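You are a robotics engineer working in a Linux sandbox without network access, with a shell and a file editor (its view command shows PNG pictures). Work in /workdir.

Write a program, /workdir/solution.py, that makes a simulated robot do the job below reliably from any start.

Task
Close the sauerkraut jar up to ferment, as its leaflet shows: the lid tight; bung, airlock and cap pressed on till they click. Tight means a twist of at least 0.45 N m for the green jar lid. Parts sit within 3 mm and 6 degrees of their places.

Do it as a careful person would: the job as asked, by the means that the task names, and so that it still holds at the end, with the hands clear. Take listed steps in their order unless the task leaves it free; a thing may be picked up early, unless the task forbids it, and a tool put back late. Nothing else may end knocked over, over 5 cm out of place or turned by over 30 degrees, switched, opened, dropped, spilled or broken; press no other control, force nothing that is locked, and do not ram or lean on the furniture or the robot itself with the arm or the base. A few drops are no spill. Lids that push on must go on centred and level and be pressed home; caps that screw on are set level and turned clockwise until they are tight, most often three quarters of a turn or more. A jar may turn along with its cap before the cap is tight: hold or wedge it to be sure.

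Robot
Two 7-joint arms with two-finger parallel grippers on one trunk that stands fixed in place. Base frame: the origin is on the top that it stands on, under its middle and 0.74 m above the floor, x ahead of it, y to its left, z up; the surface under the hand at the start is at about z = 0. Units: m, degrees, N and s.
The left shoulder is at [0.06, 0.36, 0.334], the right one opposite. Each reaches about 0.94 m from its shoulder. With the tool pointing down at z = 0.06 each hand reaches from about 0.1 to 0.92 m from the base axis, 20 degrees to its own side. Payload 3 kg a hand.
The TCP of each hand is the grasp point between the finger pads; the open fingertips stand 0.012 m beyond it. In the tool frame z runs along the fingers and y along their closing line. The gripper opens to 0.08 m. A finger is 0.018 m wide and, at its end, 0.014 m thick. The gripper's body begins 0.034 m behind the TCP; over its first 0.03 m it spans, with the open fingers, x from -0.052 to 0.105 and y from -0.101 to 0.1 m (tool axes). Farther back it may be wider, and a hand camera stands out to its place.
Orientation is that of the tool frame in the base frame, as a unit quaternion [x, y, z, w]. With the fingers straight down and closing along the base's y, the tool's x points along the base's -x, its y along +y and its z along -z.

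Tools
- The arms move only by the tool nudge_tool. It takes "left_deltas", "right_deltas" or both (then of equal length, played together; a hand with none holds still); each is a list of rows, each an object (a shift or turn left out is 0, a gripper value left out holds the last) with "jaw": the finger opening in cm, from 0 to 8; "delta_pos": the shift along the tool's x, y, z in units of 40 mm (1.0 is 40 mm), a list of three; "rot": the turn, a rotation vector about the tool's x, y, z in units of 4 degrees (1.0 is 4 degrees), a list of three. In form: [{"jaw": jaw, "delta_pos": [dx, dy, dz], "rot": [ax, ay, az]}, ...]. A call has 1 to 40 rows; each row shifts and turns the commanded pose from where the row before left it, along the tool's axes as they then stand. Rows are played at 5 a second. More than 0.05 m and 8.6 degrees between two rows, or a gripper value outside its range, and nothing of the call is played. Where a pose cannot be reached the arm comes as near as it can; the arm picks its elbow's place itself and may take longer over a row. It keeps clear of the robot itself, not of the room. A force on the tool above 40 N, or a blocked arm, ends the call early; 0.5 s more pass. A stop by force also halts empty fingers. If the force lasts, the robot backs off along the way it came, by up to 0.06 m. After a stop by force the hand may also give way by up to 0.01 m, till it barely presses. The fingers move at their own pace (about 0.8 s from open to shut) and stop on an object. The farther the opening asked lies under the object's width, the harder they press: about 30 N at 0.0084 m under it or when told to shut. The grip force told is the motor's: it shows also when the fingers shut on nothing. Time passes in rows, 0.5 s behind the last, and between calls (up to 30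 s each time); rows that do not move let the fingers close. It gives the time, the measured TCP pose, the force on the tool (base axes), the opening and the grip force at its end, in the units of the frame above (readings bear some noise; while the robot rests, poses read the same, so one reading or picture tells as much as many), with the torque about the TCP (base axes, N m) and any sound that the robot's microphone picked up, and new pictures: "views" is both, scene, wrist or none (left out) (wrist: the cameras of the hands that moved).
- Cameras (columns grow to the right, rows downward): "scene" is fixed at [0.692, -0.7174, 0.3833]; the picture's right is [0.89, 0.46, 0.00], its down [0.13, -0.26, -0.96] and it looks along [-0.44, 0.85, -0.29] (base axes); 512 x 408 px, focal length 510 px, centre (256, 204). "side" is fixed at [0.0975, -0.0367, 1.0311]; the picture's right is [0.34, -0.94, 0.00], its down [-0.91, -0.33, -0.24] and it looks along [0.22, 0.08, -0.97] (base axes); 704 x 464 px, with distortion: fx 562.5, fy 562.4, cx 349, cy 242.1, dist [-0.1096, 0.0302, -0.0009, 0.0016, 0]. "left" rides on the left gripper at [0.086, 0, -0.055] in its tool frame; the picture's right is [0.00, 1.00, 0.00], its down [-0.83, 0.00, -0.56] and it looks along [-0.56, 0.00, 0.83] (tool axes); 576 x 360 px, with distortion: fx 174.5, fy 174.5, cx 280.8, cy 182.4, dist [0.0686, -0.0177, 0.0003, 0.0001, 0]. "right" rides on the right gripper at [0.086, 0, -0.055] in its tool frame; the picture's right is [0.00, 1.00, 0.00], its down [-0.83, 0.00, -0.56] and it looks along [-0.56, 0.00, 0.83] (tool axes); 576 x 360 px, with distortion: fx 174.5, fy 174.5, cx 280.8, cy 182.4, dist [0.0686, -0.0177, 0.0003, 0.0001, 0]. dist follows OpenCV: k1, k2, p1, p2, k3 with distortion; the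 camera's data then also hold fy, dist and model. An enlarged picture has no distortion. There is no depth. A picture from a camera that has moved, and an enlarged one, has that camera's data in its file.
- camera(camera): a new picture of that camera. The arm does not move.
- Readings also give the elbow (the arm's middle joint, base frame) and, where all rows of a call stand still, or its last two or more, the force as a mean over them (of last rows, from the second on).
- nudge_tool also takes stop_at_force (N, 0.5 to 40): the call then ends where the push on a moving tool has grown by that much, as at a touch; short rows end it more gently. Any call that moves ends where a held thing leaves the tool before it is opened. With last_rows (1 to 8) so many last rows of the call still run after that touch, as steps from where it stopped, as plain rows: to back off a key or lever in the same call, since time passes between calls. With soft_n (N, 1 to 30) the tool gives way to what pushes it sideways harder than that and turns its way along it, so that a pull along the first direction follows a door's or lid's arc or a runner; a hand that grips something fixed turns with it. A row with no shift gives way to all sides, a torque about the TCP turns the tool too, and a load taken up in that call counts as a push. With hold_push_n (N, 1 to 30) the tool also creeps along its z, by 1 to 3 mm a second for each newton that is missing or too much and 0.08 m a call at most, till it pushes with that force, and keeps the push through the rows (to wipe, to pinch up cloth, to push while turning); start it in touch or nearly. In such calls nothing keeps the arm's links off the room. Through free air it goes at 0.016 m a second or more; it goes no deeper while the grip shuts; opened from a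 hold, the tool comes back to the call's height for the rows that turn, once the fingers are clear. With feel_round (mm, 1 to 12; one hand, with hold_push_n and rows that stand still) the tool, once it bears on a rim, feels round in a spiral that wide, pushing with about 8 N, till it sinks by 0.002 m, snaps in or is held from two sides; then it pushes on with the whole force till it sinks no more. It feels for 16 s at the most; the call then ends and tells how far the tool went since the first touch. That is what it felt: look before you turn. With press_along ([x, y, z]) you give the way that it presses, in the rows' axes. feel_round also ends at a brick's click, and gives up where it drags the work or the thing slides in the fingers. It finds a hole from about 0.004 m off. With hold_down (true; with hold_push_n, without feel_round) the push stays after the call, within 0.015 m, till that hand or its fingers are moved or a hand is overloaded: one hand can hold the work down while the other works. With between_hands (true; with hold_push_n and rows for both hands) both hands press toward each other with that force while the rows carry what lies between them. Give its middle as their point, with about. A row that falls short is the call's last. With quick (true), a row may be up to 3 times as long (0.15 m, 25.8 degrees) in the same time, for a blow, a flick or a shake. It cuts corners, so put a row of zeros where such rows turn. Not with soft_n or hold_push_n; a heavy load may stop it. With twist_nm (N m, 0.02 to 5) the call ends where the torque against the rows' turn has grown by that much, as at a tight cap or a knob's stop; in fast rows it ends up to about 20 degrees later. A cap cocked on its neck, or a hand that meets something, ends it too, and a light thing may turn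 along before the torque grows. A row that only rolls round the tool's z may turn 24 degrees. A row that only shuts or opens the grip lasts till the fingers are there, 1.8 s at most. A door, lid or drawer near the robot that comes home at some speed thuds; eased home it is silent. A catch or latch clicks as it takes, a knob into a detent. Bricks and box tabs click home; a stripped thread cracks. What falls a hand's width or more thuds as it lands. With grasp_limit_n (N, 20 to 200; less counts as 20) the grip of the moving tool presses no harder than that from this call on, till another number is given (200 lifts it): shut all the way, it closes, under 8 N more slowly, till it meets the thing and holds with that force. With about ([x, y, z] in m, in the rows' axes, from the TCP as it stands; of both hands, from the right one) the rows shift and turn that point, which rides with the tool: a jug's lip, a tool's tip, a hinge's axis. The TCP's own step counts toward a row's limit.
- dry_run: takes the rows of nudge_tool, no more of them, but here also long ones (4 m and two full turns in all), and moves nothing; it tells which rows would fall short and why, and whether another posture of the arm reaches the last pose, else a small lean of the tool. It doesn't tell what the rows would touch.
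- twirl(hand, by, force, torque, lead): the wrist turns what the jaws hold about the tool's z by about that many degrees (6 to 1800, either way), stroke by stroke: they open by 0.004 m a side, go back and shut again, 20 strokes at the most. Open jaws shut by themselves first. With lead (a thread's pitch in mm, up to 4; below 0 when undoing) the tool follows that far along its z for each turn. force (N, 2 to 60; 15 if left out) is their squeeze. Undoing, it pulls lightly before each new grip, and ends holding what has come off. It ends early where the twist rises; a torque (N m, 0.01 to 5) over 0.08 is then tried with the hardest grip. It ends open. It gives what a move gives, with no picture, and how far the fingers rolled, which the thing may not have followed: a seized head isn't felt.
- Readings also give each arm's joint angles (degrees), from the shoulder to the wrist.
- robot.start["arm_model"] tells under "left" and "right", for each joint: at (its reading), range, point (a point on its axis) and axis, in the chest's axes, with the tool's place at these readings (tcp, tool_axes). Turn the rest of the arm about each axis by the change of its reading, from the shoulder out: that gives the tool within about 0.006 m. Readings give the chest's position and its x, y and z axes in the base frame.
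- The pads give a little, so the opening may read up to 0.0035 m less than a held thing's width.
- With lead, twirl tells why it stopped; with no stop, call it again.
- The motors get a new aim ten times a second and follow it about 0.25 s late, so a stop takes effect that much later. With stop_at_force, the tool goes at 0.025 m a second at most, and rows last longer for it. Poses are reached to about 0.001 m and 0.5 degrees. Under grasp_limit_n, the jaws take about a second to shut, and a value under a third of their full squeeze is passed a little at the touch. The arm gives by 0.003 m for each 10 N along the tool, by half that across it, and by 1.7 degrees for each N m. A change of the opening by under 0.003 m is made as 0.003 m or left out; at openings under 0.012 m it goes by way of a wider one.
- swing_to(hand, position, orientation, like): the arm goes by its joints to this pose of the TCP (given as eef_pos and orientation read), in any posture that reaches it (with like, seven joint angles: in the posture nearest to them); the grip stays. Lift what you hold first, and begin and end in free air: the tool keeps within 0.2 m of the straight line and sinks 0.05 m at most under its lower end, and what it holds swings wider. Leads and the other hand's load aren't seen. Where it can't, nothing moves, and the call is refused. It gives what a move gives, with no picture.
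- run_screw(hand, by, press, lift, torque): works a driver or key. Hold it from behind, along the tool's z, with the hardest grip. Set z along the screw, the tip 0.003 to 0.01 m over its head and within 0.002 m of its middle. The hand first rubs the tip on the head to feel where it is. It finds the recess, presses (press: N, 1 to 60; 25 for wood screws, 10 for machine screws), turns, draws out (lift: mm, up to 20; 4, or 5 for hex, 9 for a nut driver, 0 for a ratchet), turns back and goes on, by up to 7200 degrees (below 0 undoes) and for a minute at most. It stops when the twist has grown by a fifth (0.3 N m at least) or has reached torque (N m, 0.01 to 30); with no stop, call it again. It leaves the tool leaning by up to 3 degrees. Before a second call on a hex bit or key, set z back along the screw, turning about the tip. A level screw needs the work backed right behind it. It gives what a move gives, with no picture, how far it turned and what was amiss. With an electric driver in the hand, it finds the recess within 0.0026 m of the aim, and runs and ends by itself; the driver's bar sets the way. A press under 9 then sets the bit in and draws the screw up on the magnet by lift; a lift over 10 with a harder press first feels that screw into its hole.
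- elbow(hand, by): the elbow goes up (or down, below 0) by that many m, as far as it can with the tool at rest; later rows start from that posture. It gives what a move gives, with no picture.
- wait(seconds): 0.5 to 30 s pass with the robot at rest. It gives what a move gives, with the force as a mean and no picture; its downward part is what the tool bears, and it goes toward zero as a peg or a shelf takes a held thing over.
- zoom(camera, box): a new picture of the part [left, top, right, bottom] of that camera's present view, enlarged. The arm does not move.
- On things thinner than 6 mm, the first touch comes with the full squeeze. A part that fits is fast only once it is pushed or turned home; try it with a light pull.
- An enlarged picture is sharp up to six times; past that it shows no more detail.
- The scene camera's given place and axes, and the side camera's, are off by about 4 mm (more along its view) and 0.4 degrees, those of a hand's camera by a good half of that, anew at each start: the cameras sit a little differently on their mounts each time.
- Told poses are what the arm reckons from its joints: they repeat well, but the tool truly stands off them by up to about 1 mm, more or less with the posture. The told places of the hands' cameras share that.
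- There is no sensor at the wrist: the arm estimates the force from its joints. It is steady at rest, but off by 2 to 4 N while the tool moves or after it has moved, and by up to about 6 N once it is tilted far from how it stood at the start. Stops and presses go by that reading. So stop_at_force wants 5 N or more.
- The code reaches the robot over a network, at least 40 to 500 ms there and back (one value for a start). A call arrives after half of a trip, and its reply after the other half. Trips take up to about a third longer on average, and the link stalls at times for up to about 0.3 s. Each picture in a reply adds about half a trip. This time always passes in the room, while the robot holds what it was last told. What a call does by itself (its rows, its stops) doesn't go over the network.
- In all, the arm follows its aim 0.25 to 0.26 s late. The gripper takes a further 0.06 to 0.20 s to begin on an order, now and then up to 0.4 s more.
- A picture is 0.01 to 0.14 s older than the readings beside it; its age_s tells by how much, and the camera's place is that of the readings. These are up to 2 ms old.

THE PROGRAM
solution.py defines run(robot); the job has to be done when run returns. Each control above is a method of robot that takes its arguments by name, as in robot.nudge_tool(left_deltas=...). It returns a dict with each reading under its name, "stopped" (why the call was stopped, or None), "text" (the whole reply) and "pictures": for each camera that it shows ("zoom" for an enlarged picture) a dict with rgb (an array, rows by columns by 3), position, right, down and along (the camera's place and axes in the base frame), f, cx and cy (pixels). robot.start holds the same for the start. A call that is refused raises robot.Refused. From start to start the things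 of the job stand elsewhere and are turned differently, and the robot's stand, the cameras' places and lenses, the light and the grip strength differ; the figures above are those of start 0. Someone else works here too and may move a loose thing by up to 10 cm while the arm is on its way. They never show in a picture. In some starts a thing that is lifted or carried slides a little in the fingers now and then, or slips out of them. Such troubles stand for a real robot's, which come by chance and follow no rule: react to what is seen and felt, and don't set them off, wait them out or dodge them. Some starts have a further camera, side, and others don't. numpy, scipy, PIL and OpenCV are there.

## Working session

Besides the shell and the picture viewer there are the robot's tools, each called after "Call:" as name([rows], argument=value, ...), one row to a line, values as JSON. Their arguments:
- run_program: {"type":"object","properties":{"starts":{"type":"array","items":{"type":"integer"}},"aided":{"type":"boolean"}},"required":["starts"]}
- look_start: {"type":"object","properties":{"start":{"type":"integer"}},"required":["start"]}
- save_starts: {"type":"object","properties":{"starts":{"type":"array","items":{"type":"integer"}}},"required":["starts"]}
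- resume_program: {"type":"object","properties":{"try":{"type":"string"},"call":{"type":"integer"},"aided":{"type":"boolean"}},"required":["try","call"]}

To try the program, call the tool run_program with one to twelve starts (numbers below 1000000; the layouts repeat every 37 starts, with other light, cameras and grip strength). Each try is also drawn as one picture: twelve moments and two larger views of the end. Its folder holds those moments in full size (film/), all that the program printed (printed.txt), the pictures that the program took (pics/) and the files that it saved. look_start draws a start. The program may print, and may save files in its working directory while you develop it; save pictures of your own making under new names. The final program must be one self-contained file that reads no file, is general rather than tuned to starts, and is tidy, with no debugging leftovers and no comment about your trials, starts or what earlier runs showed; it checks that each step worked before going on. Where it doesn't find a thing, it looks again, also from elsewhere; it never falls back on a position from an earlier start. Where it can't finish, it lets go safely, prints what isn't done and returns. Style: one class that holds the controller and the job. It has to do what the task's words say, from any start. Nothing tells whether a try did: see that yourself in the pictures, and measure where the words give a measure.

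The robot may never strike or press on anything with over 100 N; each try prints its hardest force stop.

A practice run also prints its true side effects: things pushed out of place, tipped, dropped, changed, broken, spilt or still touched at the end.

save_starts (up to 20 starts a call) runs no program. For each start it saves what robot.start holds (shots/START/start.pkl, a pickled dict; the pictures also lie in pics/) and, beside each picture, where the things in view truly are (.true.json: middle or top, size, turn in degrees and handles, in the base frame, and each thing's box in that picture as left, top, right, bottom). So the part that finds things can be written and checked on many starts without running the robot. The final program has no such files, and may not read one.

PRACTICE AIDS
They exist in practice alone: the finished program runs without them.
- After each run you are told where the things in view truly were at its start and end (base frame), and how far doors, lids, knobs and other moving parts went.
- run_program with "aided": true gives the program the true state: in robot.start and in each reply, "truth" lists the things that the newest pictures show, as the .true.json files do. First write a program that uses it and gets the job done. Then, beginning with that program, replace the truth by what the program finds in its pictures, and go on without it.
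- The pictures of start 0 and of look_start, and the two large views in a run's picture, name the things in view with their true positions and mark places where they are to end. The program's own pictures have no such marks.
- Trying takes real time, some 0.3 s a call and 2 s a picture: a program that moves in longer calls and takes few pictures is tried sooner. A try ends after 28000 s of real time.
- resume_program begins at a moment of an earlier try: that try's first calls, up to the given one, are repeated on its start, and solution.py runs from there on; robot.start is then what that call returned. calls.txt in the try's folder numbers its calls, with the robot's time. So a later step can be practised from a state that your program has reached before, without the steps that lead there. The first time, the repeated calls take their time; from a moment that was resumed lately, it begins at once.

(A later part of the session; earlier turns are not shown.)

```bash
cd /workdir; cat src/a_head.py src/b_arm.py src/c_shapes.py
```

```text
"""Closes a sauerkraut jar up to ferment, in the order that its leaflet shows.

The things are found with the hand cameras, by fitting their known shapes to the edges in the
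pictures. Grips and arm postures are chosen against a model of all that stands on the table.
Poses are 4 x 4 matrices in the base frame; a part's z axis points up when it is in its place.
Lengths are in metres, except in the tables of shapes (mm); angles are in degrees.
"""
from types import SimpleNamespace

import cv2
import numpy as np
from scipy.sparse.csgraph import dijkstra
from scipy.spatial import ConvexHull
from scipy.spatial.distance import cdist
from scipy.spatial.transform import Rotation

X, Y, Z = np.eye(3)


def unit(vector):
    return vector / (np.linalg.norm(vector, axis=-1, keepdims=True) + 1e-12)


def shift(offset):
    """The pose, or stack of poses, that shifts by offset."""
    offset = np.asarray(offset, float)
    pose = np.tile(np.eye(4), offset.shape[:-1] + (1, 1))
    pose[..., :3, 3] = offset
    return pose


def turn(axis, degrees):
    """The pose, or stack of poses, that turns about axis."""
    vector = np.radians(np.asarray(degrees, float))[..., None] * axis
    pose = shift(np.zeros_like(vector))
    pose[..., :3, :3] = Rotation.from_rotvec(vector.reshape(-1, 3)).as_matrix().reshape(
        vector.shape + (3,))
    return pose


def turn_of(pose):
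    """A pose's rotation vector in degrees."""
    return Rotation.from_matrix(pose[..., :3, :3]).as_rotvec(degrees=True)


def angle_between(first, second):
    return np.degrees(np.arccos(np.clip((unit(first) * unit(second)).sum(-1), -1, 1)))


def swivel(first, second):
    """The smallest turn that takes one direction to another."""
    return turn(unit(np.cross(first, second) + 1e-9 * X), angle_between(first, second))


def carry(pose, points):
    """Points given in a pose's frame, in the frame that the pose is given in."""
    return points @ np.swapaxes(pose[..., :3, :3], -1, -2) + pose[..., None, :3, 3]


def local(pose, points):
    return (points - pose[:3, 3]) @ pose[:3, :3]


def grid(*values):
    """All combinations of the values, as one flat array for each."""
    return [column.ravel() for column in np.meshgrid(*values, indexing='ij')]


def beads(start, end, count):
    """A row of spheres (x, y, z, radius) in mm."""
    return list(np.linspace(start, end, count))


# The arms.
HANDS = ('left', 'right')
OTHER = {'left': 'right', 'right': 'left'}
SHOULDER = {'left': np.array([0.06, 0.36, 0.334]), 'right': np.array([0.06, -0.36, 0.334])}
JOINT_SIGN = {'left': np.array([-1, 1, -1, -1, -1, -1, -1]),
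              'right': np.array([1, 1, 1, -1, 1, -1, 1])}
JOINT_ZERO = np.array([0, 0, 0, 0, 0, 180, 0])
JOINT_LOW = np.array([-164, -99, -164, 6, -164, -33, -209])
JOINT_HIGH = np.array([164, 99, 164, 174, 164, 179, 119])
EASY_POSTURE = np.array([25, 0, 0, 130, 0, 55, -45])
EASY_RANGE = np.array([120, 90, 90, 150, 110, 110, 250])
PARKED = np.array([-65, -20, 0, 135, 0, 65, -45])
UPPER_ARM, FOREARM, ELBOW_OFFSET, WRIST_OFFSET, TOOL_LENGTH = 0.316, 0.384, 0.0825, 0.088, 0.207
LINKS = [shift(X * across) @ turn(X, twist) @ shift(Z * along) for across, twist, along in (
    (0, 0, 0), (0, -90, 0), (0, 90, UPPER_ARM), (ELBOW_OFFSET, 90, 0),
    (-ELBOW_OFFSET, -90, FOREARM), (0, 90, 0), (WRIST_OFFSET, 90, 0))]
FLANGE = shift(Z * TOOL_LENGTH) @ turn(Z, 180)
POINTING_DOWN = turn(Y, 180)
CAMERA = shift([0.086, 0, -0.055]) @ turn(Y, -34.17) @ turn(Z, 90)

# The robot as spheres (x, y, z, radius). A finger is given from its pad's face.
FINGER = np.array(
    [(x, y, z, 2) for x in (-7, 0, 7) for y in (2, 12) for z in (10, 3, -4)]
    + [(0, 12, -14, 10), (0, 16, -26, 11)]) / 1000
PALM = np.array(
    beads((0, -84, -56, 25), (0, 84, -56, 25), 9) + beads((0, -74, -86, 35), (0, 74, -86, 35), 6)
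    + [(-39, 0, -54, 21), (-39, 0, -70, 21), (93, 0, -66, 25), (70, 0, -78, 15), (50, 0, -87, 15),
       (0, 0, -125, 50), (0, 0, -160, 52), (48, 48, -125, 26), (48, -48, -125, 26)]) / 1000
LIMBS = {link: np.array(spheres) / 1000 for link, spheres in {
    2: beads((0, 0, -190, 70), (0, 0, -70, 70), 3) + [(82, 45, 0, 70), (82, -45, 0, 70)],
    4: beads((0, 0, -300, 72), (0, 0, -210, 72), 2) + beads((0, 65, -150, 50), (0, 75, -70, 45), 2)
    + [(0, 55, 0, 70)],
    5: [(0, 0, 0, 65), (88, 30, 0, 62), (88, -10, 0, 60)]}.items()}
COLUMN = np.array(
    beads((0, 0, -190, 80), (0, 0, -70, 75), 3)
    + [(0, 0, 0, 115), (-10, 0, -290, 100), (-80, 0, -290, 100)]) / 1000
MAST = np.array(
    beads((10, 0, 100, 45), (-150, 0, 860, 45), 16) + beads((-70, 0, 90, 60), (70, 0, 90, 60), 3)
    + [(0, 0, 30, 60)]) / 1000
# Corners of a finger's dark pad, and the boxes of a finger and the palm that hide a camera's view.
PAD = [(9, 9.4, 9.1), (9, 8.8, -5.7), (-9, 8.2, -5.5), (9, 2, 9.1), (9, 2, -5.7), (-9, 2, -5.5)]
BLINDS = [((-10, 10), (-1.5, 15), (-6, 13)), ((-11.5, 11.5), (7, 28), (-22, -5)),
          ((-11.5, 11.5), (11, 28), (-40, -20)), ((-24, 24), (-50, 100), (-45, -33))]


def arm_frames(hand, joints):
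    """The frames of the seven joints and of the tool, for each row of joint angles."""
    frame, frames = shift(SHOULDER[hand]), []
    for link, angle in zip(LINKS, (np.atleast_2d(joints) * JOINT_SIGN[hand] + JOINT_ZERO).T):
        frame = frame @ link @ turn(Z, angle)
        frames.append(frame)
    return np.stack(frames + [frame @ FLANGE], 1)


def arm_postures(hand, tools, last_joint):
    """The four postures that reach each tool pose with the last joint as given; else nan."""
    def dot(first, second):
        return (first * second).sum(-1, keepdims=True)

    q7 = np.radians(last_joint * JOINT_SIGN[hand][6])[..., None]
    x7, y7, z7 = -tools[..., :3, 0], -tools[..., :3, 1], tools[..., :3, 2]
    x6 = np.cos(q7) * x7 - np.sin(q7) * y7
    span = SHOULDER[hand] - tools[..., :3, 3] + TOOL_LENGTH * z7 + WRIST_OFFSET * x6
    upper, fore = np.hypot(UPPER_ARM, ELBOW_OFFSET), np.hypot(FOREARM, ELBOW_OFFSET)
    postures = []
    with np.errstate(invalid='ignore', divide='ignore'):
        q4 = (np.arccos((upper ** 2 + fore ** 2 - dot(span, span)) / (2 * upper * fore)) - np.pi
              - np.arctan2(ELBOW_OFFSET, UPPER_ARM) - np.arctan2(ELBOW_OFFSET, FOREARM))
        across = ELBOW_OFFSET * (1 - np.cos(q4)) - UPPER_ARM * np.sin(q4)
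        along = ELBOW_OFFSET * np.sin(q4) - UPPER_ARM * np.cos(q4) - FOREARM
        a, b = dot(span, x6), -dot(span, z7)
        for wrist in (1, -1):
            q6 = np.arctan2(a, b) + wrist * np.arccos(along / np.hypot(a, b))
            q6 = (q6 + 0.5) % (2 * np.pi) - 0.5
            z5, x5 = np.sin(q6) * x6 - np.cos(q6) * z7, np.cos(q6) * x6 + np.sin(q6) * z7
            x4 = (span - along * z5) / across
            z4 = np.cross(x4, z5)
            q5 = np.arctan2(-dot(x5, z4), dot(x5, x4))
            x3, z3 = np.cos(q4) * x4 - np.sin(q4) * z5, np.sin(q4) * x4 + np.cos(q4) * z5
            for side in (1, -1):
                q1 = np.arctan2(side * z3[..., 1:2], side * z3[..., :1])
                q2 = side * np.arccos(np.clip(z3[..., 2:], -1, 1))
                q3 = np.arctan2(-side * z4[..., 2:], -side * x3[..., 2:])
                postures.append(np.concatenate(np.broadcast_arrays(q1, q2, q3, q4, q5, q6, q7), -1))
    return (np.degrees(np.stack(postures, -2)) - JOINT_ZERO) * JOINT_SIGN[hand]


def follow(hand, joints, tools):
    """The postures that reach the tool poses from these with the least motion, and the misses."""
    for _ in range(5):
        frames = arm_frames(hand, joints)
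        axes = frames[:, :7, :3, 2] * JOINT_SIGN[hand][:, None]
        effects = np.dstack([np.cross(axes, frames[:, 7:, :3, 3] - frames[:, :7, :3, 3]), axes / 5])
        miss = np.c_[tools[:, :3, 3] - frames[:, 7, :3, 3],
                     np.radians(turn_of(tools @ np.linalg.inv(frames[:, 7]))) / 5]
        gram = np.swapaxes(effects, 1, 2) @ effects + 1e-4 * np.eye(6)
        joints = joints + np.degrees(effects @ np.linalg.solve(gram, miss[..., None]))[..., 0]
    return joints, np.linalg.norm(miss, axis=1)


def strain(joints):
    """What speaks against a posture: joints near their ends, or far from their easy angles."""
    spare = np.minimum(joints - JOINT_LOW, JOINT_HIGH - joints)
    costs = (4 / np.maximum(spare, 1) + ((joints - EASY_POSTURE) / EASY_RANGE) ** 2).sum(-1)
    return np.where(spare.min(-1) > 3, costs, np.inf)


def hand_spheres(opening):
    finger = FINGER + [0, opening / 2, 0, 0]
    return np.vstack([finger, finger * [1, -1, 1, 1], PALM])


def arm_spheres(frames):
    """Middles and radii of the spheres that make up an arm, from the upper arm to the palm."""
    links = {**LIMBS, 7: PALM}
    middles = [carry(frames[:, link], spheres[:, :3]) for link, spheres in links.items()]
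    return np.concatenate(middles, 1), np.vstack(list(links.values()))[:, 3]


# The things. A colour is told against the table's wood, as logarithms of the brightness and of
# red and blue over green.
CELL, RIM = 0.00025, 0.012
WOOD, DARK_WOOD = (0, 0, 0), (-0.43, 0.04, 0.15)
PAPER, GLARE = (0.32, -0.17, 0.31), (0.8, -0.2, 0.38)
TONES = np.array([[1 / 3, 1 / 3, 1 / 3], [1, -1, 0], [0, -1, 1]])
BOARD = 0.009


def ring(radii, height, count=16):
    """Points on level circles, the circles along the last but one axis."""
    radii, height = np.broadcast_arrays(np.atleast_1d(radii), height)
    return carry(turn(Z, np.arange(count) * 360 / count), np.c_[radii, 0 * radii, height])


def turned(colour, profile, coloured=None):
    """A solid of revolution from its (radius, height) profile, and that of its coloured part."""
    profile, coloured = np.array(profile) / 1000, np.array(coloured or profile) / 1000
    (bore, _), (radius, height) = profile.min(0), profile.max(0)
    mask = np.zeros((int((height + 2 * RIM) / CELL), int((radius + RIM) / CELL)), np.uint8)
    cv2.fillPoly(mask, [np.int32((profile + [0, RIM]) / CELL * 16)], 1, shift=4)
    outside, inside = (cv2.distanceTransform(part, cv2.DIST_L2, 5) for part in (1 - mask, mask))
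    hull = ConvexHull(np.vstack([profile, profile * [-1, 1]]) - [0, height / 2])
    rests = [(np.degrees(np.arctan2(abs(across), -along)), -offset)
             for (across, along, offset), ends in zip(hull.equations, hull.points[hull.simplices])
             if across > -1e-6 and np.linalg.norm(ends[0] - ends[1]) > 0.009]
    rests.sort(key=lambda rest: (1 < rest[0] < 179, rest[0]))
    if radius > height:
        rests.append((np.degrees(np.arcsin(BOARD / radius)), height / 2))
    reach, level = np.hypot(radius, height / 2), height * 0.6
    return SimpleNamespace(
        colour=colour, profile=profile, coloured=coloured, radius=radius, height=height, reach=reach,
        middle=Z * height / 2, table=(outside - inside) * CELL, rests=rests,
        spacing=max((radius - bore) / 5, 0.003), yaws=[0],
        within=ring(bore + (radius - bore) * np.array([0.35, 0.7]), level).reshape(-1, 3),
        around=ring(reach + np.array([0.004, 0.01]), level).reshape(-1, 3))


def block(colour, face, planes, yaws):
    """A convex body: the corners of the face that shows, and its planes (normal, offset)."""
    face, planes = np.array(face) / 1000, np.array(planes, float)
    middle = face.mean(0)
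    outline = np.linspace(face, np.roll(face, 1, 0), 6, endpoint=False).reshape(-1, 3) - middle
    return SimpleNamespace(
        colour=colour, face=face, reach=np.linalg.norm(face[0] - middle), middle=middle, table=None,
        normals=unit(planes[:, :3]), offsets=planes[:, 3] / 1000, spacing=0.012, yaws=yaws,
        within=middle + 0.86 * outline, around=middle + 1.14 * outline)


def board(half):
    return block(DARK_WOOD, [(half, half, 9), (-half, half, 9), (-half, -half, 9), (half, -half, 9)],
                 [(*normal, half) for normal in (X, -X, Y, -Y)] + [(*Z, 9)], np.arange(0, 90, 6))


def distance(shape, points):
    """How far points, given in a shape's frame, lie outside it."""
    if shape.table is None:
        return (points @ shape.normals.T - shape.offsets).max(-1)
    rows, columns = (points[..., 2] + RIM) / CELL, np.hypot(points[..., 0], points[..., 1]) / CELL
    row = np.clip(rows, 0, shape.table.shape[0] - 1)
    column = np.minimum(columns, shape.table.shape[1] - 1)
    near = shape.table[(row + 0.5).astype(int), (column + 0.5).astype(int)]
    return near + np.hypot(rows - row, columns - column) * CELL


SHAPES = {
    'leaflet': block(PAPER, [(-96.5, -210, 3), (-96.5, 210, 3), (55, 210, 265), (55, -210, 265)],
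                     [(-262, 0, 151.5, 85), (*X, 97), (*Y, 210), (*-Y, 210), (*Z, 265)],
                     np.arange(-60, 61, 5)),
    'jar': turned((0.05, -0.18, -0.03), [
        (0, 0), (54, 0), (54, 89.4), (46, 98.6), (46, 118), (42, 118), (42, 98.6), (49.6, 89.4),
        (49.6, 79.5), (0, 79.5)], [(0, 56), (49.6, 56), (49.6, 79.5), (0, 79.5)]),
    'lid': turned((-0.3, -0.52, 0.08), [
        (47.5, 0), (50.4, 0), (50.4, 21.9), (23.6, 21.9), (23.6, 37), (8.8, 37), (8.8, 18), (47.5, 18)]),
    'seal': turned((-0.1, 0.43, -0.19), [
        (37.4, 0), (41.6, 0), (41.6, 7), (45.9, 7), (45.9, 12), (37.4, 12)]),
    'guard': turned((0.52, -0.21, 0.33), [(0, 0), (39, 0), (39, 4), (6, 4), (6, 31), (3.5, 35), (0, 35)]),
    'weight': turned((0, -0.37, 0.5), [(6.9, 0), (34, 0), (34, 11), (13, 11), (13, 28.5), (6.9, 28.5)]),
    'cap': turned((-0.43, 0.7, 0.23), [(18.5, 0), (21, 0), (21, 13), (0, 13), (0, 10), (18.5, 10)]),
    'bell': turned((-0.1, -0.05, -0.59), [(8.5, 0), (10.5, 0), (10.5, 35), (0, 35), (0, 33), (8.5, 33)]),
    'bung': turned((-0.98, -0.15, 0.32), [
        (4.9, 0), (7.2, 0), (8.6, 2.7), (8.6, 13), (12.9, 13), (12.9, 25), (6, 25), (4.9, 23)]),
    'body': turned((0.22, -0.25, 0.4), [
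        (0, 0), (3, 0), (4.3, 2), (4.3, 20), (11, 20), (17.9, 24.8), (17.9, 75), (16, 75), (16, 26),
        (0, 26)]),
    'large board': board(125),
    'small board': board(80),
    'stand': turned(WOOD, [(4.8, 0), (20, 0), (20, 24), (4.8, 24)]),
}


def step(host, seat, loose, holds, press_jaws=None):
    """How a part goes on, in mm.

    seat: the height of its foot over its host's foot when it is home.
    loose: how much higher it stands when the hand has set it on.
    holds: where it can be pinched, as (way off the axis, width, lowest level, highest level).
    press_jaws: for a push fit, the opening with which both fingertips stand on its top."""
    return SimpleNamespace(host=host, seat=seat / 1000, loose=loose / 1000,
                           holds=np.array(holds) / 1000, press_jaws=press_jaws and press_jaws / 1000)


STEPS = {
    'guard': step('jar', 80, 0, [(0, 12, 6, 33)]),
    'weight': step('guard', 4, 0, [(0, 26, 12, 28.5), (0, 68, 0, 11)]),
    'seal': step('jar', 111, 5, [(41.6, 8.5, 0, 12), (-41.6, 8.5, 0, 12)], 72),
    'lid': step('jar', 105, 7.5, [(0, 47.2, 22, 37)]),
    'bung': step('lid', 24, 1, [(0, 25.8, 13, 25)], 4),
    'body': step('bung', 5, 1, [(0, 35.8, 26, 75)], 20),
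    'bell': step('body', 26, 25, [(0, 21, 0, 35)]),
    'cap': step('body', 65, 1, [(0, 42, 0, 13)], 12),
}
SPINS = turn(Z, np.arange(0, 360, 15))
STROKE = 50
WEDGES = np.array([shift([0.05, 0, height]) @ POINTING_DOWN @ turn(Y, lean) @ turn(Z, roll)
                   for height in (0.045, 0.06, 0.075) for lean in (45, 55, 65) for roll in (0, 180)])
LOOKOUTS = [('right', 0.38, -0.15), ('left', 0.34, 0.28), ('right', 0.3, 0.05), ('right', 0.3, -0.42),
            ('left', 0.3, 0.52), ('right', 0.55, -0.38), ('left', 0.55, 0.45), ('left', 0.45, 0)]


def grips_on(name, off_axis, width, low, high):
    """Tool poses, in a part's frame, at which the pads cover enough of a hold; and their costs."""
    shape = SHAPES[name]
    level, side, tilt = grid(np.arange(low - 0.008, high + 0.008, max((high - low) / 14, 0.001)),
                             np.arange(-2, 3) * 0.003, np.arange(-165, 181, 15))
    grips = shift(np.c_[side, off_axis + 0 * side, level]) @ POINTING_DOWN @ turn(Y, tilt)
    line = carry(np.linalg.inv(grips), np.linspace([0, off_axis, low], [0, off_axis, high], 100))
    covered = (np.abs(line[..., ::2] - [0, 0.0035]) < 0.0085).all(-1).mean(1) * (high - low)
    spheres = hand_spheres(width + 0.002)
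    free = (distance(shape, carry(grips, spheres[:, :3])) > spheres[:, 3]).all(1)
    good = free & (covered > 0.007)
    costs = 0.006 / (np.maximum(covered, 0.007) - 0.004) + 80 * np.abs(side) + 1.5 * (tilt % 90 > 0)
    return grips[good], tilt[good], costs[good]
```

```bash
cd /workdir; cat src/d_see.py src/e_move.py
```

```text
# Pictures.
def project(view, points):
    """Pixels and depths of points."""
    points = local(view.eye, points)
    depth = np.maximum(points[..., 2], 0.005)
    return points[..., :2] / depth[..., None] * view.focal + view.centre, depth


def rays(view, pixels):
    flat = (pixels - view.centre) / view.focal
    return np.insert(flat, 2, 1, -1) @ view.eye[:3, :3].T


def sample(image, pixels):
    """An image's values at a table of pixels; zero outside it."""
    return cv2.remap(image, np.float32(pixels), None, cv2.INTER_LINEAR)


def likeness(view, wood, colour):
    """For each pixel, from -1 to 1: whether it has this colour rather than a background's."""
    def tones_of(rgb):
        logs = np.log((np.minimum(rgb, 255) + 10) / (wood + 10))
        return np.float32(logs @ TONES.T)

    def odds(typical):
        spread = 0.03 + 0.16 * np.abs(typical)
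        spread = np.float32([0.2, *np.maximum(spread[1:], 0.7 * spread[1:].max())])
        usual = np.vstack([np.add(typical, np.outer([-0.3, 0, 0.3, 0.55], X)),
                           np.average([typical, GLARE], 0, (3, 1))])
        shown = tones_of((wood + 10) * np.exp(usual @ np.linalg.inv(TONES).T) - 10)
        return sum((1 + (((tones - tone) / spread) ** 2).sum(-1) / 6) ** -4 for tone in shown) / 2

    tones = tones_of(shrink(view.rgb))
    backgrounds = {WOOD: 1, DARK_WOOD: 1, PAPER: shrink(view.paper)}
    rivals = sum(share * odds(rival) for rival, share in backgrounds.items() if rival != colour)
    like = 2 / (1 + (rivals + 0.04) / odds(colour)) - 1
    return cv2.resize(np.float32(like), view.free.shape[::-1]) * view.free


def shrink(image):
    return cv2.resize(image, None, fx=0.5, fy=0.5, interpolation=cv2.INTER_AREA)


def silhouette(view, shape, pose):
    """The pixels that a thing's colour covers."""
    if shape.table is None:
        patches = [project(view, carry(pose, shape.face))[0]]
    else:
        mesh = project(view, carry(pose, ring(*shape.coloured.T, 20)))[0]
        patches = np.stack([np.roll(mesh, corner, (0, 1))
                            for corner in ((0, 0), (0, 1), (1, 1), (1, 0))], 2).reshape(-1, 4, 2)
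    mask = np.zeros(view.free.shape, np.uint8)
    for patch in np.int32(np.clip(patches, -9999, 9999)):
        cv2.fillConvexPoly(mask, patch, 1)
    return np.float32(mask)


def slide(view, clues, marks, middle, normal, reach):
    """How far to shift a thing over a plane so that its marks lie best on a picture's clues."""
    pixel, depth = project(view, middle)
    pad = int(min(reach * view.focal / depth, 160) / 2) + 1
    sums = cv2.matchTemplate(np.pad(clues, ((pad, pad), (pad, pad), (0, 0))), marks, cv2.TM_CCORR)
    ray = rays(view, pixel + 2 * (np.array(cv2.minMaxLoc(sums)[3]) - pad))
    eye = view.eye[:3, 3]
    return sums.max(), shift(eye + ray * ((middle - eye) @ normal) / (ray @ normal) - middle)


def edge_field(rgb):
    """Strength and direction of the colour edges, as a vector at twice the normal's angle."""
    smooth = cv2.GaussianBlur(rgb, (0, 0), 1.1)
    level = cv2.GaussianBlur(rgb.mean(-1), (0, 0), 6)[..., None] + 30
    gx, gy = (cv2.Sobel(smooth, -1, *order) / 8 / level for order in ((1, 0), (0, 1)))
    field = np.dstack([(gx * gx - gy * gy).sum(-1), 2 * (gx * gy).sum(-1)])
    return cv2.GaussianBlur(field, (0, 0), 0.8) / 0.015 ** 2


def edge_normals(view, points, tangents):
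    """Pixels, depths and normals of edge points, and the normals at twice their angle."""
    pixels, depth = project(view, points)
    nx, ny = (unit(project(view, points + 1e-4 * tangents)[0] - pixels) @ [[0, 1], [-1, 0]]).T
    return pixels, depth, np.c_[nx, ny], np.c_[nx * nx - ny * ny, 2 * nx * ny]


def nearest_edges(view, points, tangents, reach):
    """For points on a model's edges: the picture's edge within reach pixels across each.

    Gives the way in space in which each point is seen to be off, by how much in metres and in
    pixels, and how clear that edge is."""
    pixels, depth, normals, doubled = edge_normals(view, points, tangents)
    steps = np.arange(-reach - 1, reach + 2)
    field = sample(view.field, pixels[:, None] + steps[:, None] * normals[:, None])
    strength = np.sqrt(np.maximum((field * doubled[:, None]).sum(-1), 0))
    before, here, after = strength[:, :-2], strength[:, 1:-1], strength[:, 2:]
    clear = ((here >= before) & (here > after)) * here / (here + 1)
    best = np.arange(len(points)), (clear * np.exp(-(steps[1:-1] / reach) ** 2)).argmax(1)
    between = (after - before)[best] / np.maximum(2 * (2 * here - before - after)[best], 1e-6)
    offsets = steps[1:-1][best[1]] + np.clip(between, -0.5, 0.5)
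    lean = -(normals * (pixels - view.centre)).sum(1) / view.focal
    ways = np.c_[normals, lean] @ view.eye[:3, :3].T
    return ways, offsets * depth / view.focal, offsets, clear[best]


def wire_edges(segments, count=20):
    """Points and tangents along straight edges."""
    points = np.linspace(segments[:, 0], segments[:, 1], count + 2, axis=1)[:, 1:-1]
    return points.reshape(-1, 3), np.repeat(unit(segments[:, 1] - segments[:, 0]), count, 0)


def round_edges(shape, eye):
    """Points and tangents on the rims and flanks of a solid that are seen from eye."""
    spacing = max(shape.radius, shape.height / 2) / 12
    points, tangents = [], []
    for (r, z), (next_r, next_z) in zip(shape.profile, np.roll(shape.profile, -1, 0)):
        around = np.linspace(0, 2 * np.pi, int(2 * np.pi * r / spacing), endpoint=False)
        points.append(np.c_[r * np.cos(around), r * np.sin(around), z + 0 * around])
        tangents.append(np.c_[-np.sin(around), np.cos(around), 0 * around])
        if next_z > z:
            graze = (r + (next_r - r) / (next_z - z) * (eye[2] - z)) / (np.hypot(*eye[:2]) + 1e-9)
            for side in (1, -1) if abs(graze) < 1 else ():
                around = np.arctan2(eye[1], eye[0]) + side * np.arccos(graze)
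                ends = np.outer([r, next_r], [np.cos(around), np.sin(around), 0])
                ends[:, 2] = z, next_z
                flank = wire_edges(ends[None], int(np.hypot(next_r - r, next_z - z) / spacing))
                points.append(flank[0])
                tangents.append(flank[1])
    points, tangents = np.vstack(points), np.vstack(tangents)
    steps = np.linspace(0.15, 1, 45) ** 2 * np.hypot(2 * shape.radius, shape.height)
    sights = points[:, None] + steps[:, None] * unit(eye - points)[:, None]
    seen = distance(shape, sights).min(1) > -1.2 * CELL
    return points[seen], tangents[seen]


def pad_edges(opening):
    """The edges of the dark finger pads that a hand's own camera sees."""
    corners = np.array(PAD) / 1000 + opening / 2 * Y
    one = corners[[[0, 1], [1, 2], [0, 3], [1, 4], [2, 5]]]
    return wire_edges(np.vstack([one, one * [1, -1, 1]]), 12)


def fit_edges(view, edges, guess, middle, slack, reaches, axes=np.eye(3)):
    """Moves a model from its guessed pose till its edges lie on the picture's.

    edges(pose) gives the points and tangents that show. slack tells how far the model's middle
    may be off along the axes, and how far it may be turned about them. Gives the pose, and how
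    well the picture bears out each point."""
    pose, frame = guess, np.kron(np.eye(2), axes.T)
    stiffness = frame.T @ np.diag(np.r_[slack[:3], np.radians(slack[3:])] ** -2.0) @ frame
    for reach in reaches:
        points, tangents = edges(pose)
        if len(points) < 12:
            return pose, np.zeros(1)
        for _ in range(3):
            pivot = carry(pose, middle[None])[0]
            strayed = np.r_[pivot - carry(guess, middle[None])[0],
                            np.radians(turn_of(pose @ np.linalg.inv(guess)))]
            ways, misses, offsets, clear = nearest_edges(view, points, tangents, reach)
            rows = np.c_[ways, np.cross(points - pivot, ways)]
            pixel = np.linalg.norm(pivot - view.eye[:3, 3]) / view.focal
            step = np.zeros(6)
            for _ in range(3):
                left = (misses - rows @ step) / pixel / max(reach / 2.5, 0.8)
                weights = clear / (1 + left ** 2) ** 2 * 60 / len(points) / (pixel ** 2 + 1e-4 ** 2)
                step = np.linalg.solve(rows.T * weights @ rows + stiffness,
                                       rows.T * weights @ misses - stiffness @ strayed)
            move = (shift(pivot + step[:3]) @ turn(unit(step[3:]), np.degrees(np.linalg.norm(step[3:])))
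                    @ shift(-pivot))
            pose, points, tangents = move @ pose, carry(move, points), tangents @ move[:3, :3].T
    offsets, clear = nearest_edges(view, points, tangents, 2)[2:]
    return pose, np.minimum(clear * 2, 1) * np.exp(-(offsets / 2) ** 2)


class Fermenter:
    """The controller and the job."""

    class Trouble(Exception):
        """A step did not work."""

    def __init__(self, robot):
        self.robot = robot
        self.reading = robot.start
        self.lens = dict(robot.start['pictures'])
        self.camera = {hand: CAMERA for hand in HANDS}
        self.wood = {}
        self.poses = {}
        self.stack = []
        self.load = None
        self.unseen_height = 0.27
        self.settled = True
        self.clicked = False
        self.random = np.random.default_rng(0)

    # ----- Readings and plain moves -----

    def call(self, control, **arguments):
        self.reading = getattr(self.robot, control)(**arguments)
        self.settled = control == 'wait'
        self.clicked |= 'click' in self.reading['text']
        return self.reading

    def tool(self, hand):
        pose = shift(self.reading[f'{hand}_eef_pos'])
        pose[:3, :3] = Rotation.from_quat(self.reading[f'{hand}_orientation']).as_matrix()
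        return pose

    def joints(self, hand):
        return np.array(self.reading[f'{hand}_joint angles'])

    def opening(self, hand):
        return self.reading[f'{hand}_opening']

    def force(self, hand):
        return np.array(self.reading[f'{hand}_ft_force'])

    def play(self, hand, rows, **options):
        """Plays rows till their end or a stop; tells whether they were stopped."""
        for first in range(0, len(rows), 40):
            if self.call('nudge_tool', **{f'{hand}_deltas': rows[first:first + 40]},
                         **options)['stopped']:
                return True
        return False

    def rows_to(self, hand, target, step):
        way = np.linalg.inv(self.tool(hand)) @ target
        offset, rotation = way[:3, 3], turn_of(way)
        count = int(max(np.linalg.norm(offset) / step, np.linalg.norm(rotation) / 6)) + 1
        turns = Rotation.from_rotvec(np.outer(np.arange(count), rotation / count), degrees=True)
        return [{'delta_pos': (part / count / 0.04).tolist(), 'rot': (rotation / count / 4).tolist()}
                for part in turns.inv().apply(offset)]

    def glide(self, hand, target, step=0.015, **options):
        """Moves the tool along a straight line; tells whether it was stopped."""
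        return self.play(hand, self.rows_to(hand, target, step), **options)

    def set_jaws(self, hand, opening):
        self.play(hand, [{'jaw': float(np.clip(opening * 100, 0, 8))}])

    # ----- Room to move in -----

    def gap(self, points, skip=()):
        """How far points are from the table and the things on it."""
        gap = points[..., 2] - self.unseen_height
        low = points[..., 2] < 0.4
        nearest, points = gap[low], points[low]
        for name, pose in self.poses.items():
            if name not in skip:
                nearest = np.minimum(nearest, distance(SHAPES[name], local(pose, points)))
        gap[low] = nearest
        return gap

    def hand_room(self, tools, opening, skip=()):
        spheres = hand_spheres(opening)
        return (self.gap(carry(tools, spheres[:, :3]), skip) - spheres[:, 3]).min(-1)

    def arm_room(self, hand, frames, other_joints=None):
        """How far an arm keeps from the things and from the robot itself."""
        def between(middles, radii, spheres):
            gaps = cdist(middles.reshape(-1, 3), spheres[:, :3]) - spheres[:, 3]
            return (gaps.min(1).reshape(len(middles), -1) - radii).min(1)

        middles, radii = arm_spheres(frames)
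        other = OTHER[hand]
        other_frames = arm_frames(other, self.joints(other) if other_joints is None else other_joints)
        other_middles, other_radii = arm_spheres(other_frames)
        fingers = hand_spheres(self.opening(other))[:-len(PALM)]
        others = np.vstack([MAST, COLUMN + [*SHOULDER[other], 0]]
                           + [np.c_[points, other_radii] for points in other_middles]
                           + [np.c_[carry(tool, fingers[:, :3]), fingers[:, 3]]
                              for tool in other_frames[:, 7]])
        limbs = slice(3, -len(PALM))
        upper_arm = middles[:, :3, None] - middles[:, None, -len(PALM):]
        return np.min([
            (self.gap(middles[:, limbs]) - radii[limbs]).min(1),
            between(middles, radii, others),
            between(middles[:, 3:], radii[3:], COLUMN + [*SHOULDER[hand], 0]),
            (np.linalg.norm(upper_arm, axis=-1) - radii[0] - radii[-len(PALM):]).min((1, 2))], 0)

    def travel_room(self, hand, joints):
        frames = arm_frames(hand, joints)
        room = np.minimum(self.arm_room(hand, frames),
                          self.hand_room(frames[:, 7], self.opening(hand)))
        if self.load and self.load.hand == hand:
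            rings = ring(*SHAPES[self.load.name].profile.T)
            points = carry(frames[:, 7] @ self.load.pose, rings.reshape(-1, 3))
            room = np.minimum(room, self.gap(points).min(-1))
        return room

    def best_posture(self, hand, tracks, costs, other_joints=None):
        """The cheapest of the tracks of tool poses that the arm can follow, clear of everything.

        Gives its cost, its index and the posture at its first pose."""
        index = np.flatnonzero(np.isfinite(costs))
        last_joint = np.arange(JOINT_LOW[6] + 9, JOINT_HIGH[6] - 6, 6.0)
        first = arm_postures(hand, tracks[index, :1], last_joint).reshape(-1, 7)
        index = np.repeat(index, 4 * len(last_joint))
        costs = costs[index] + np.nan_to_num(np.abs(first - self.joints(hand)).max(1)) / 150
        ranks = costs + strain(first)
        order = np.argsort(ranks)[:np.isfinite(ranks).sum()]
        for begin in range(0, min(len(order), 1500), 150):
            tried = order[begin:begin + 150]
            joints, worst = first[tried], 0
            for tools in np.swapaxes(tracks[index[tried]], 0, 1):
                joints, miss = follow(hand, joints, tools)
                room = self.arm_room(hand, arm_frames(hand, joints), other_joints)
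                here = (strain(joints) + (np.abs(joints - first[tried]).max(1) / 60) ** 2
                        + 0.008 / (np.abs(room) + 0.004))
                worst = np.maximum(worst, np.where((room > 0) & (miss < 0.001), here, np.inf))
            totals = costs[tried] + worst
            if np.isfinite(totals).any():
                best = tried[totals.argmin()]
                return totals.min(), index[best], first[best]
        raise self.Trouble(f'the {hand} arm has no posture for this')

    def route(self, hand, goal):
        """Postures between which the arm can swing clear of everything, the goal last."""
        start = self.joints(hand)
        margin = min(0.014, *self.travel_room(hand, np.array([start, goal]))) - 0.002
        stops = np.linspace(start, goal, 5)
        tools = shift(np.outer([0.04, 0.1, 0.2], Z))[:, None] @ arm_frames(hand, stops)[:, 7]
        raised = arm_postures(hand, tools, stops[:, 6])
        raised = raised[np.abs(raised - stops[:, None]).max(-1) < 70]
        for spread in (8, 20, 40):
            loose = np.repeat(np.vstack([stops, raised]), 3, 0)
            nodes = np.vstack([raised, loose + self.random.normal(0, spread, loose.shape)])
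            nodes = nodes[((nodes > JOINT_LOW + 4) & (nodes < JOINT_HIGH - 8)).all(1)]
            nodes = np.vstack([start, goal, nodes[self.travel_room(hand, nodes) > margin + 0.01]])
            lengths, free = cdist(nodes, nodes) + 30, set()
            for _ in range(150):
                before = dijkstra(lengths, indices=0, return_predecessors=True)[1]
                if before[1] < 0:
                    break
                path = [1]
                while path[0]:
                    path.insert(0, before[path[0]])
                for leg in sorted(set(zip(path, path[1:])) - free):
                    ends = nodes[list(leg)]
                    steps = np.linspace(*ends, int(np.ptp(ends, axis=0).max() / 2) + 2)
                    if self.travel_room(hand, steps).min() < margin:
                        lengths[leg] = lengths[leg[::-1]] = 0
                        break
                    free.add(leg)
                else:
                    return nodes[path[1:]]
        raise self.Trouble(f'the {hand} arm has no free way')

    def swing(self, hand, goal):
        """Goes to a posture by the joints, in shorter legs where a long one is refused."""
        stops, stride = list(self.route(hand, goal)), 70
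        for _ in range(60):
            way = stops[0] - self.joints(hand)
            legs = int(np.abs(way).max() / stride) + 1
            joints = self.joints(hand) + way / legs
            tool = arm_frames(hand, joints)[0, 7]
            try:
                self.call('swing_to', hand=hand, position=tool[:3, 3].tolist(),
                          orientation=Rotation.from_matrix(tool[:3, :3]).as_quat().tolist(),
                          like=joints.tolist())
            except self.robot.Refused:
                self.mark('refused %s -> %s' % (self.joints(hand), joints))
                stride = np.abs(way / legs).max() / 2.2
                if stride < 4:
                    break
                continue
            if self.reading['stopped']:
                raise self.Trouble(self.reading['stopped'])
            stops = stops[legs == 1:]
            if not stops:
                return
        raise self.Trouble(f'the {hand} arm does not swing there')

    def park(self, hand):
        if np.abs(self.joints(hand) - PARKED).max() > 10:
            self.swing(hand, PARKED)

    # ----- Pictures -----

    def eye(self, hand):
        return self.tool(hand) @ self.camera[hand]

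    def picture(self, hand, middle, radius):
        """An enlarged picture of what lies within radius of a point."""
        if not self.settled:
            self.call('wait', seconds=0.5)
        lens, eye = self.lens[hand], self.eye(hand)
        size = np.array(lens['rgb'].shape[1::-1])
        points = local(eye, middle) + radius * np.array([X, -X, Y, -Y, Z, -Z])
        rays = np.clip(points[:, :2] / np.maximum(points[:, 2:], 0.01), -1.5, 1.5)
        bend = np.polyval([*lens['dist'][1::-1], 1], np.minimum((rays ** 2).sum(1), 2))
        pixels = np.clip(lens['f'] * rays * bend[:, None] + [lens['cx'], lens['cy']], 0, size)
        half = size / 2 * np.clip((np.ptp(pixels, axis=0) / size).max(), 1 / 6, 1)
        centre = np.clip((pixels.min(0) + pixels.max(0)) / 2, half, size - half)
        box = [int(round(value)) for value in (*(centre - half), *(centre + half))]
        shot = self.robot.zoom(camera=hand, box=box)['pictures']['zoom']
        return self.view(hand, shot)

    def stand_back(self, hand, middle, span, heights, headings, slants=(5, 22, 38), skip=()):
        """Brings a camera to where it has a free view of a point from about this far."""
        heading, height, slant, far = grid(headings, heights, slants, (1, 1.3))
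        sights = shift(middle) @ turn(Z, heading) @ turn(Y, height - 90) @ shift(np.outer(far * span, Z))
        tools = sights @ POINTING_DOWN @ turn(Y, slant) @ shift(-CAMERA[:3, 3])
        line = middle + np.linspace(0.1, 0.8, 12)[:, None] * (sights[:, None, :3, 3] - middle)
        hidden = np.clip(1 - self.gap(line, skip).min(1) / 0.02, 0, 3)
        costs = np.where(self.hand_room(tools, self.opening(hand)) > 0.02, 2 * hidden + 3 * far, np.inf)
        self.park(OTHER[hand])
        self.swing(hand, self.best_posture(hand, tools[:, None], costs)[2])
```

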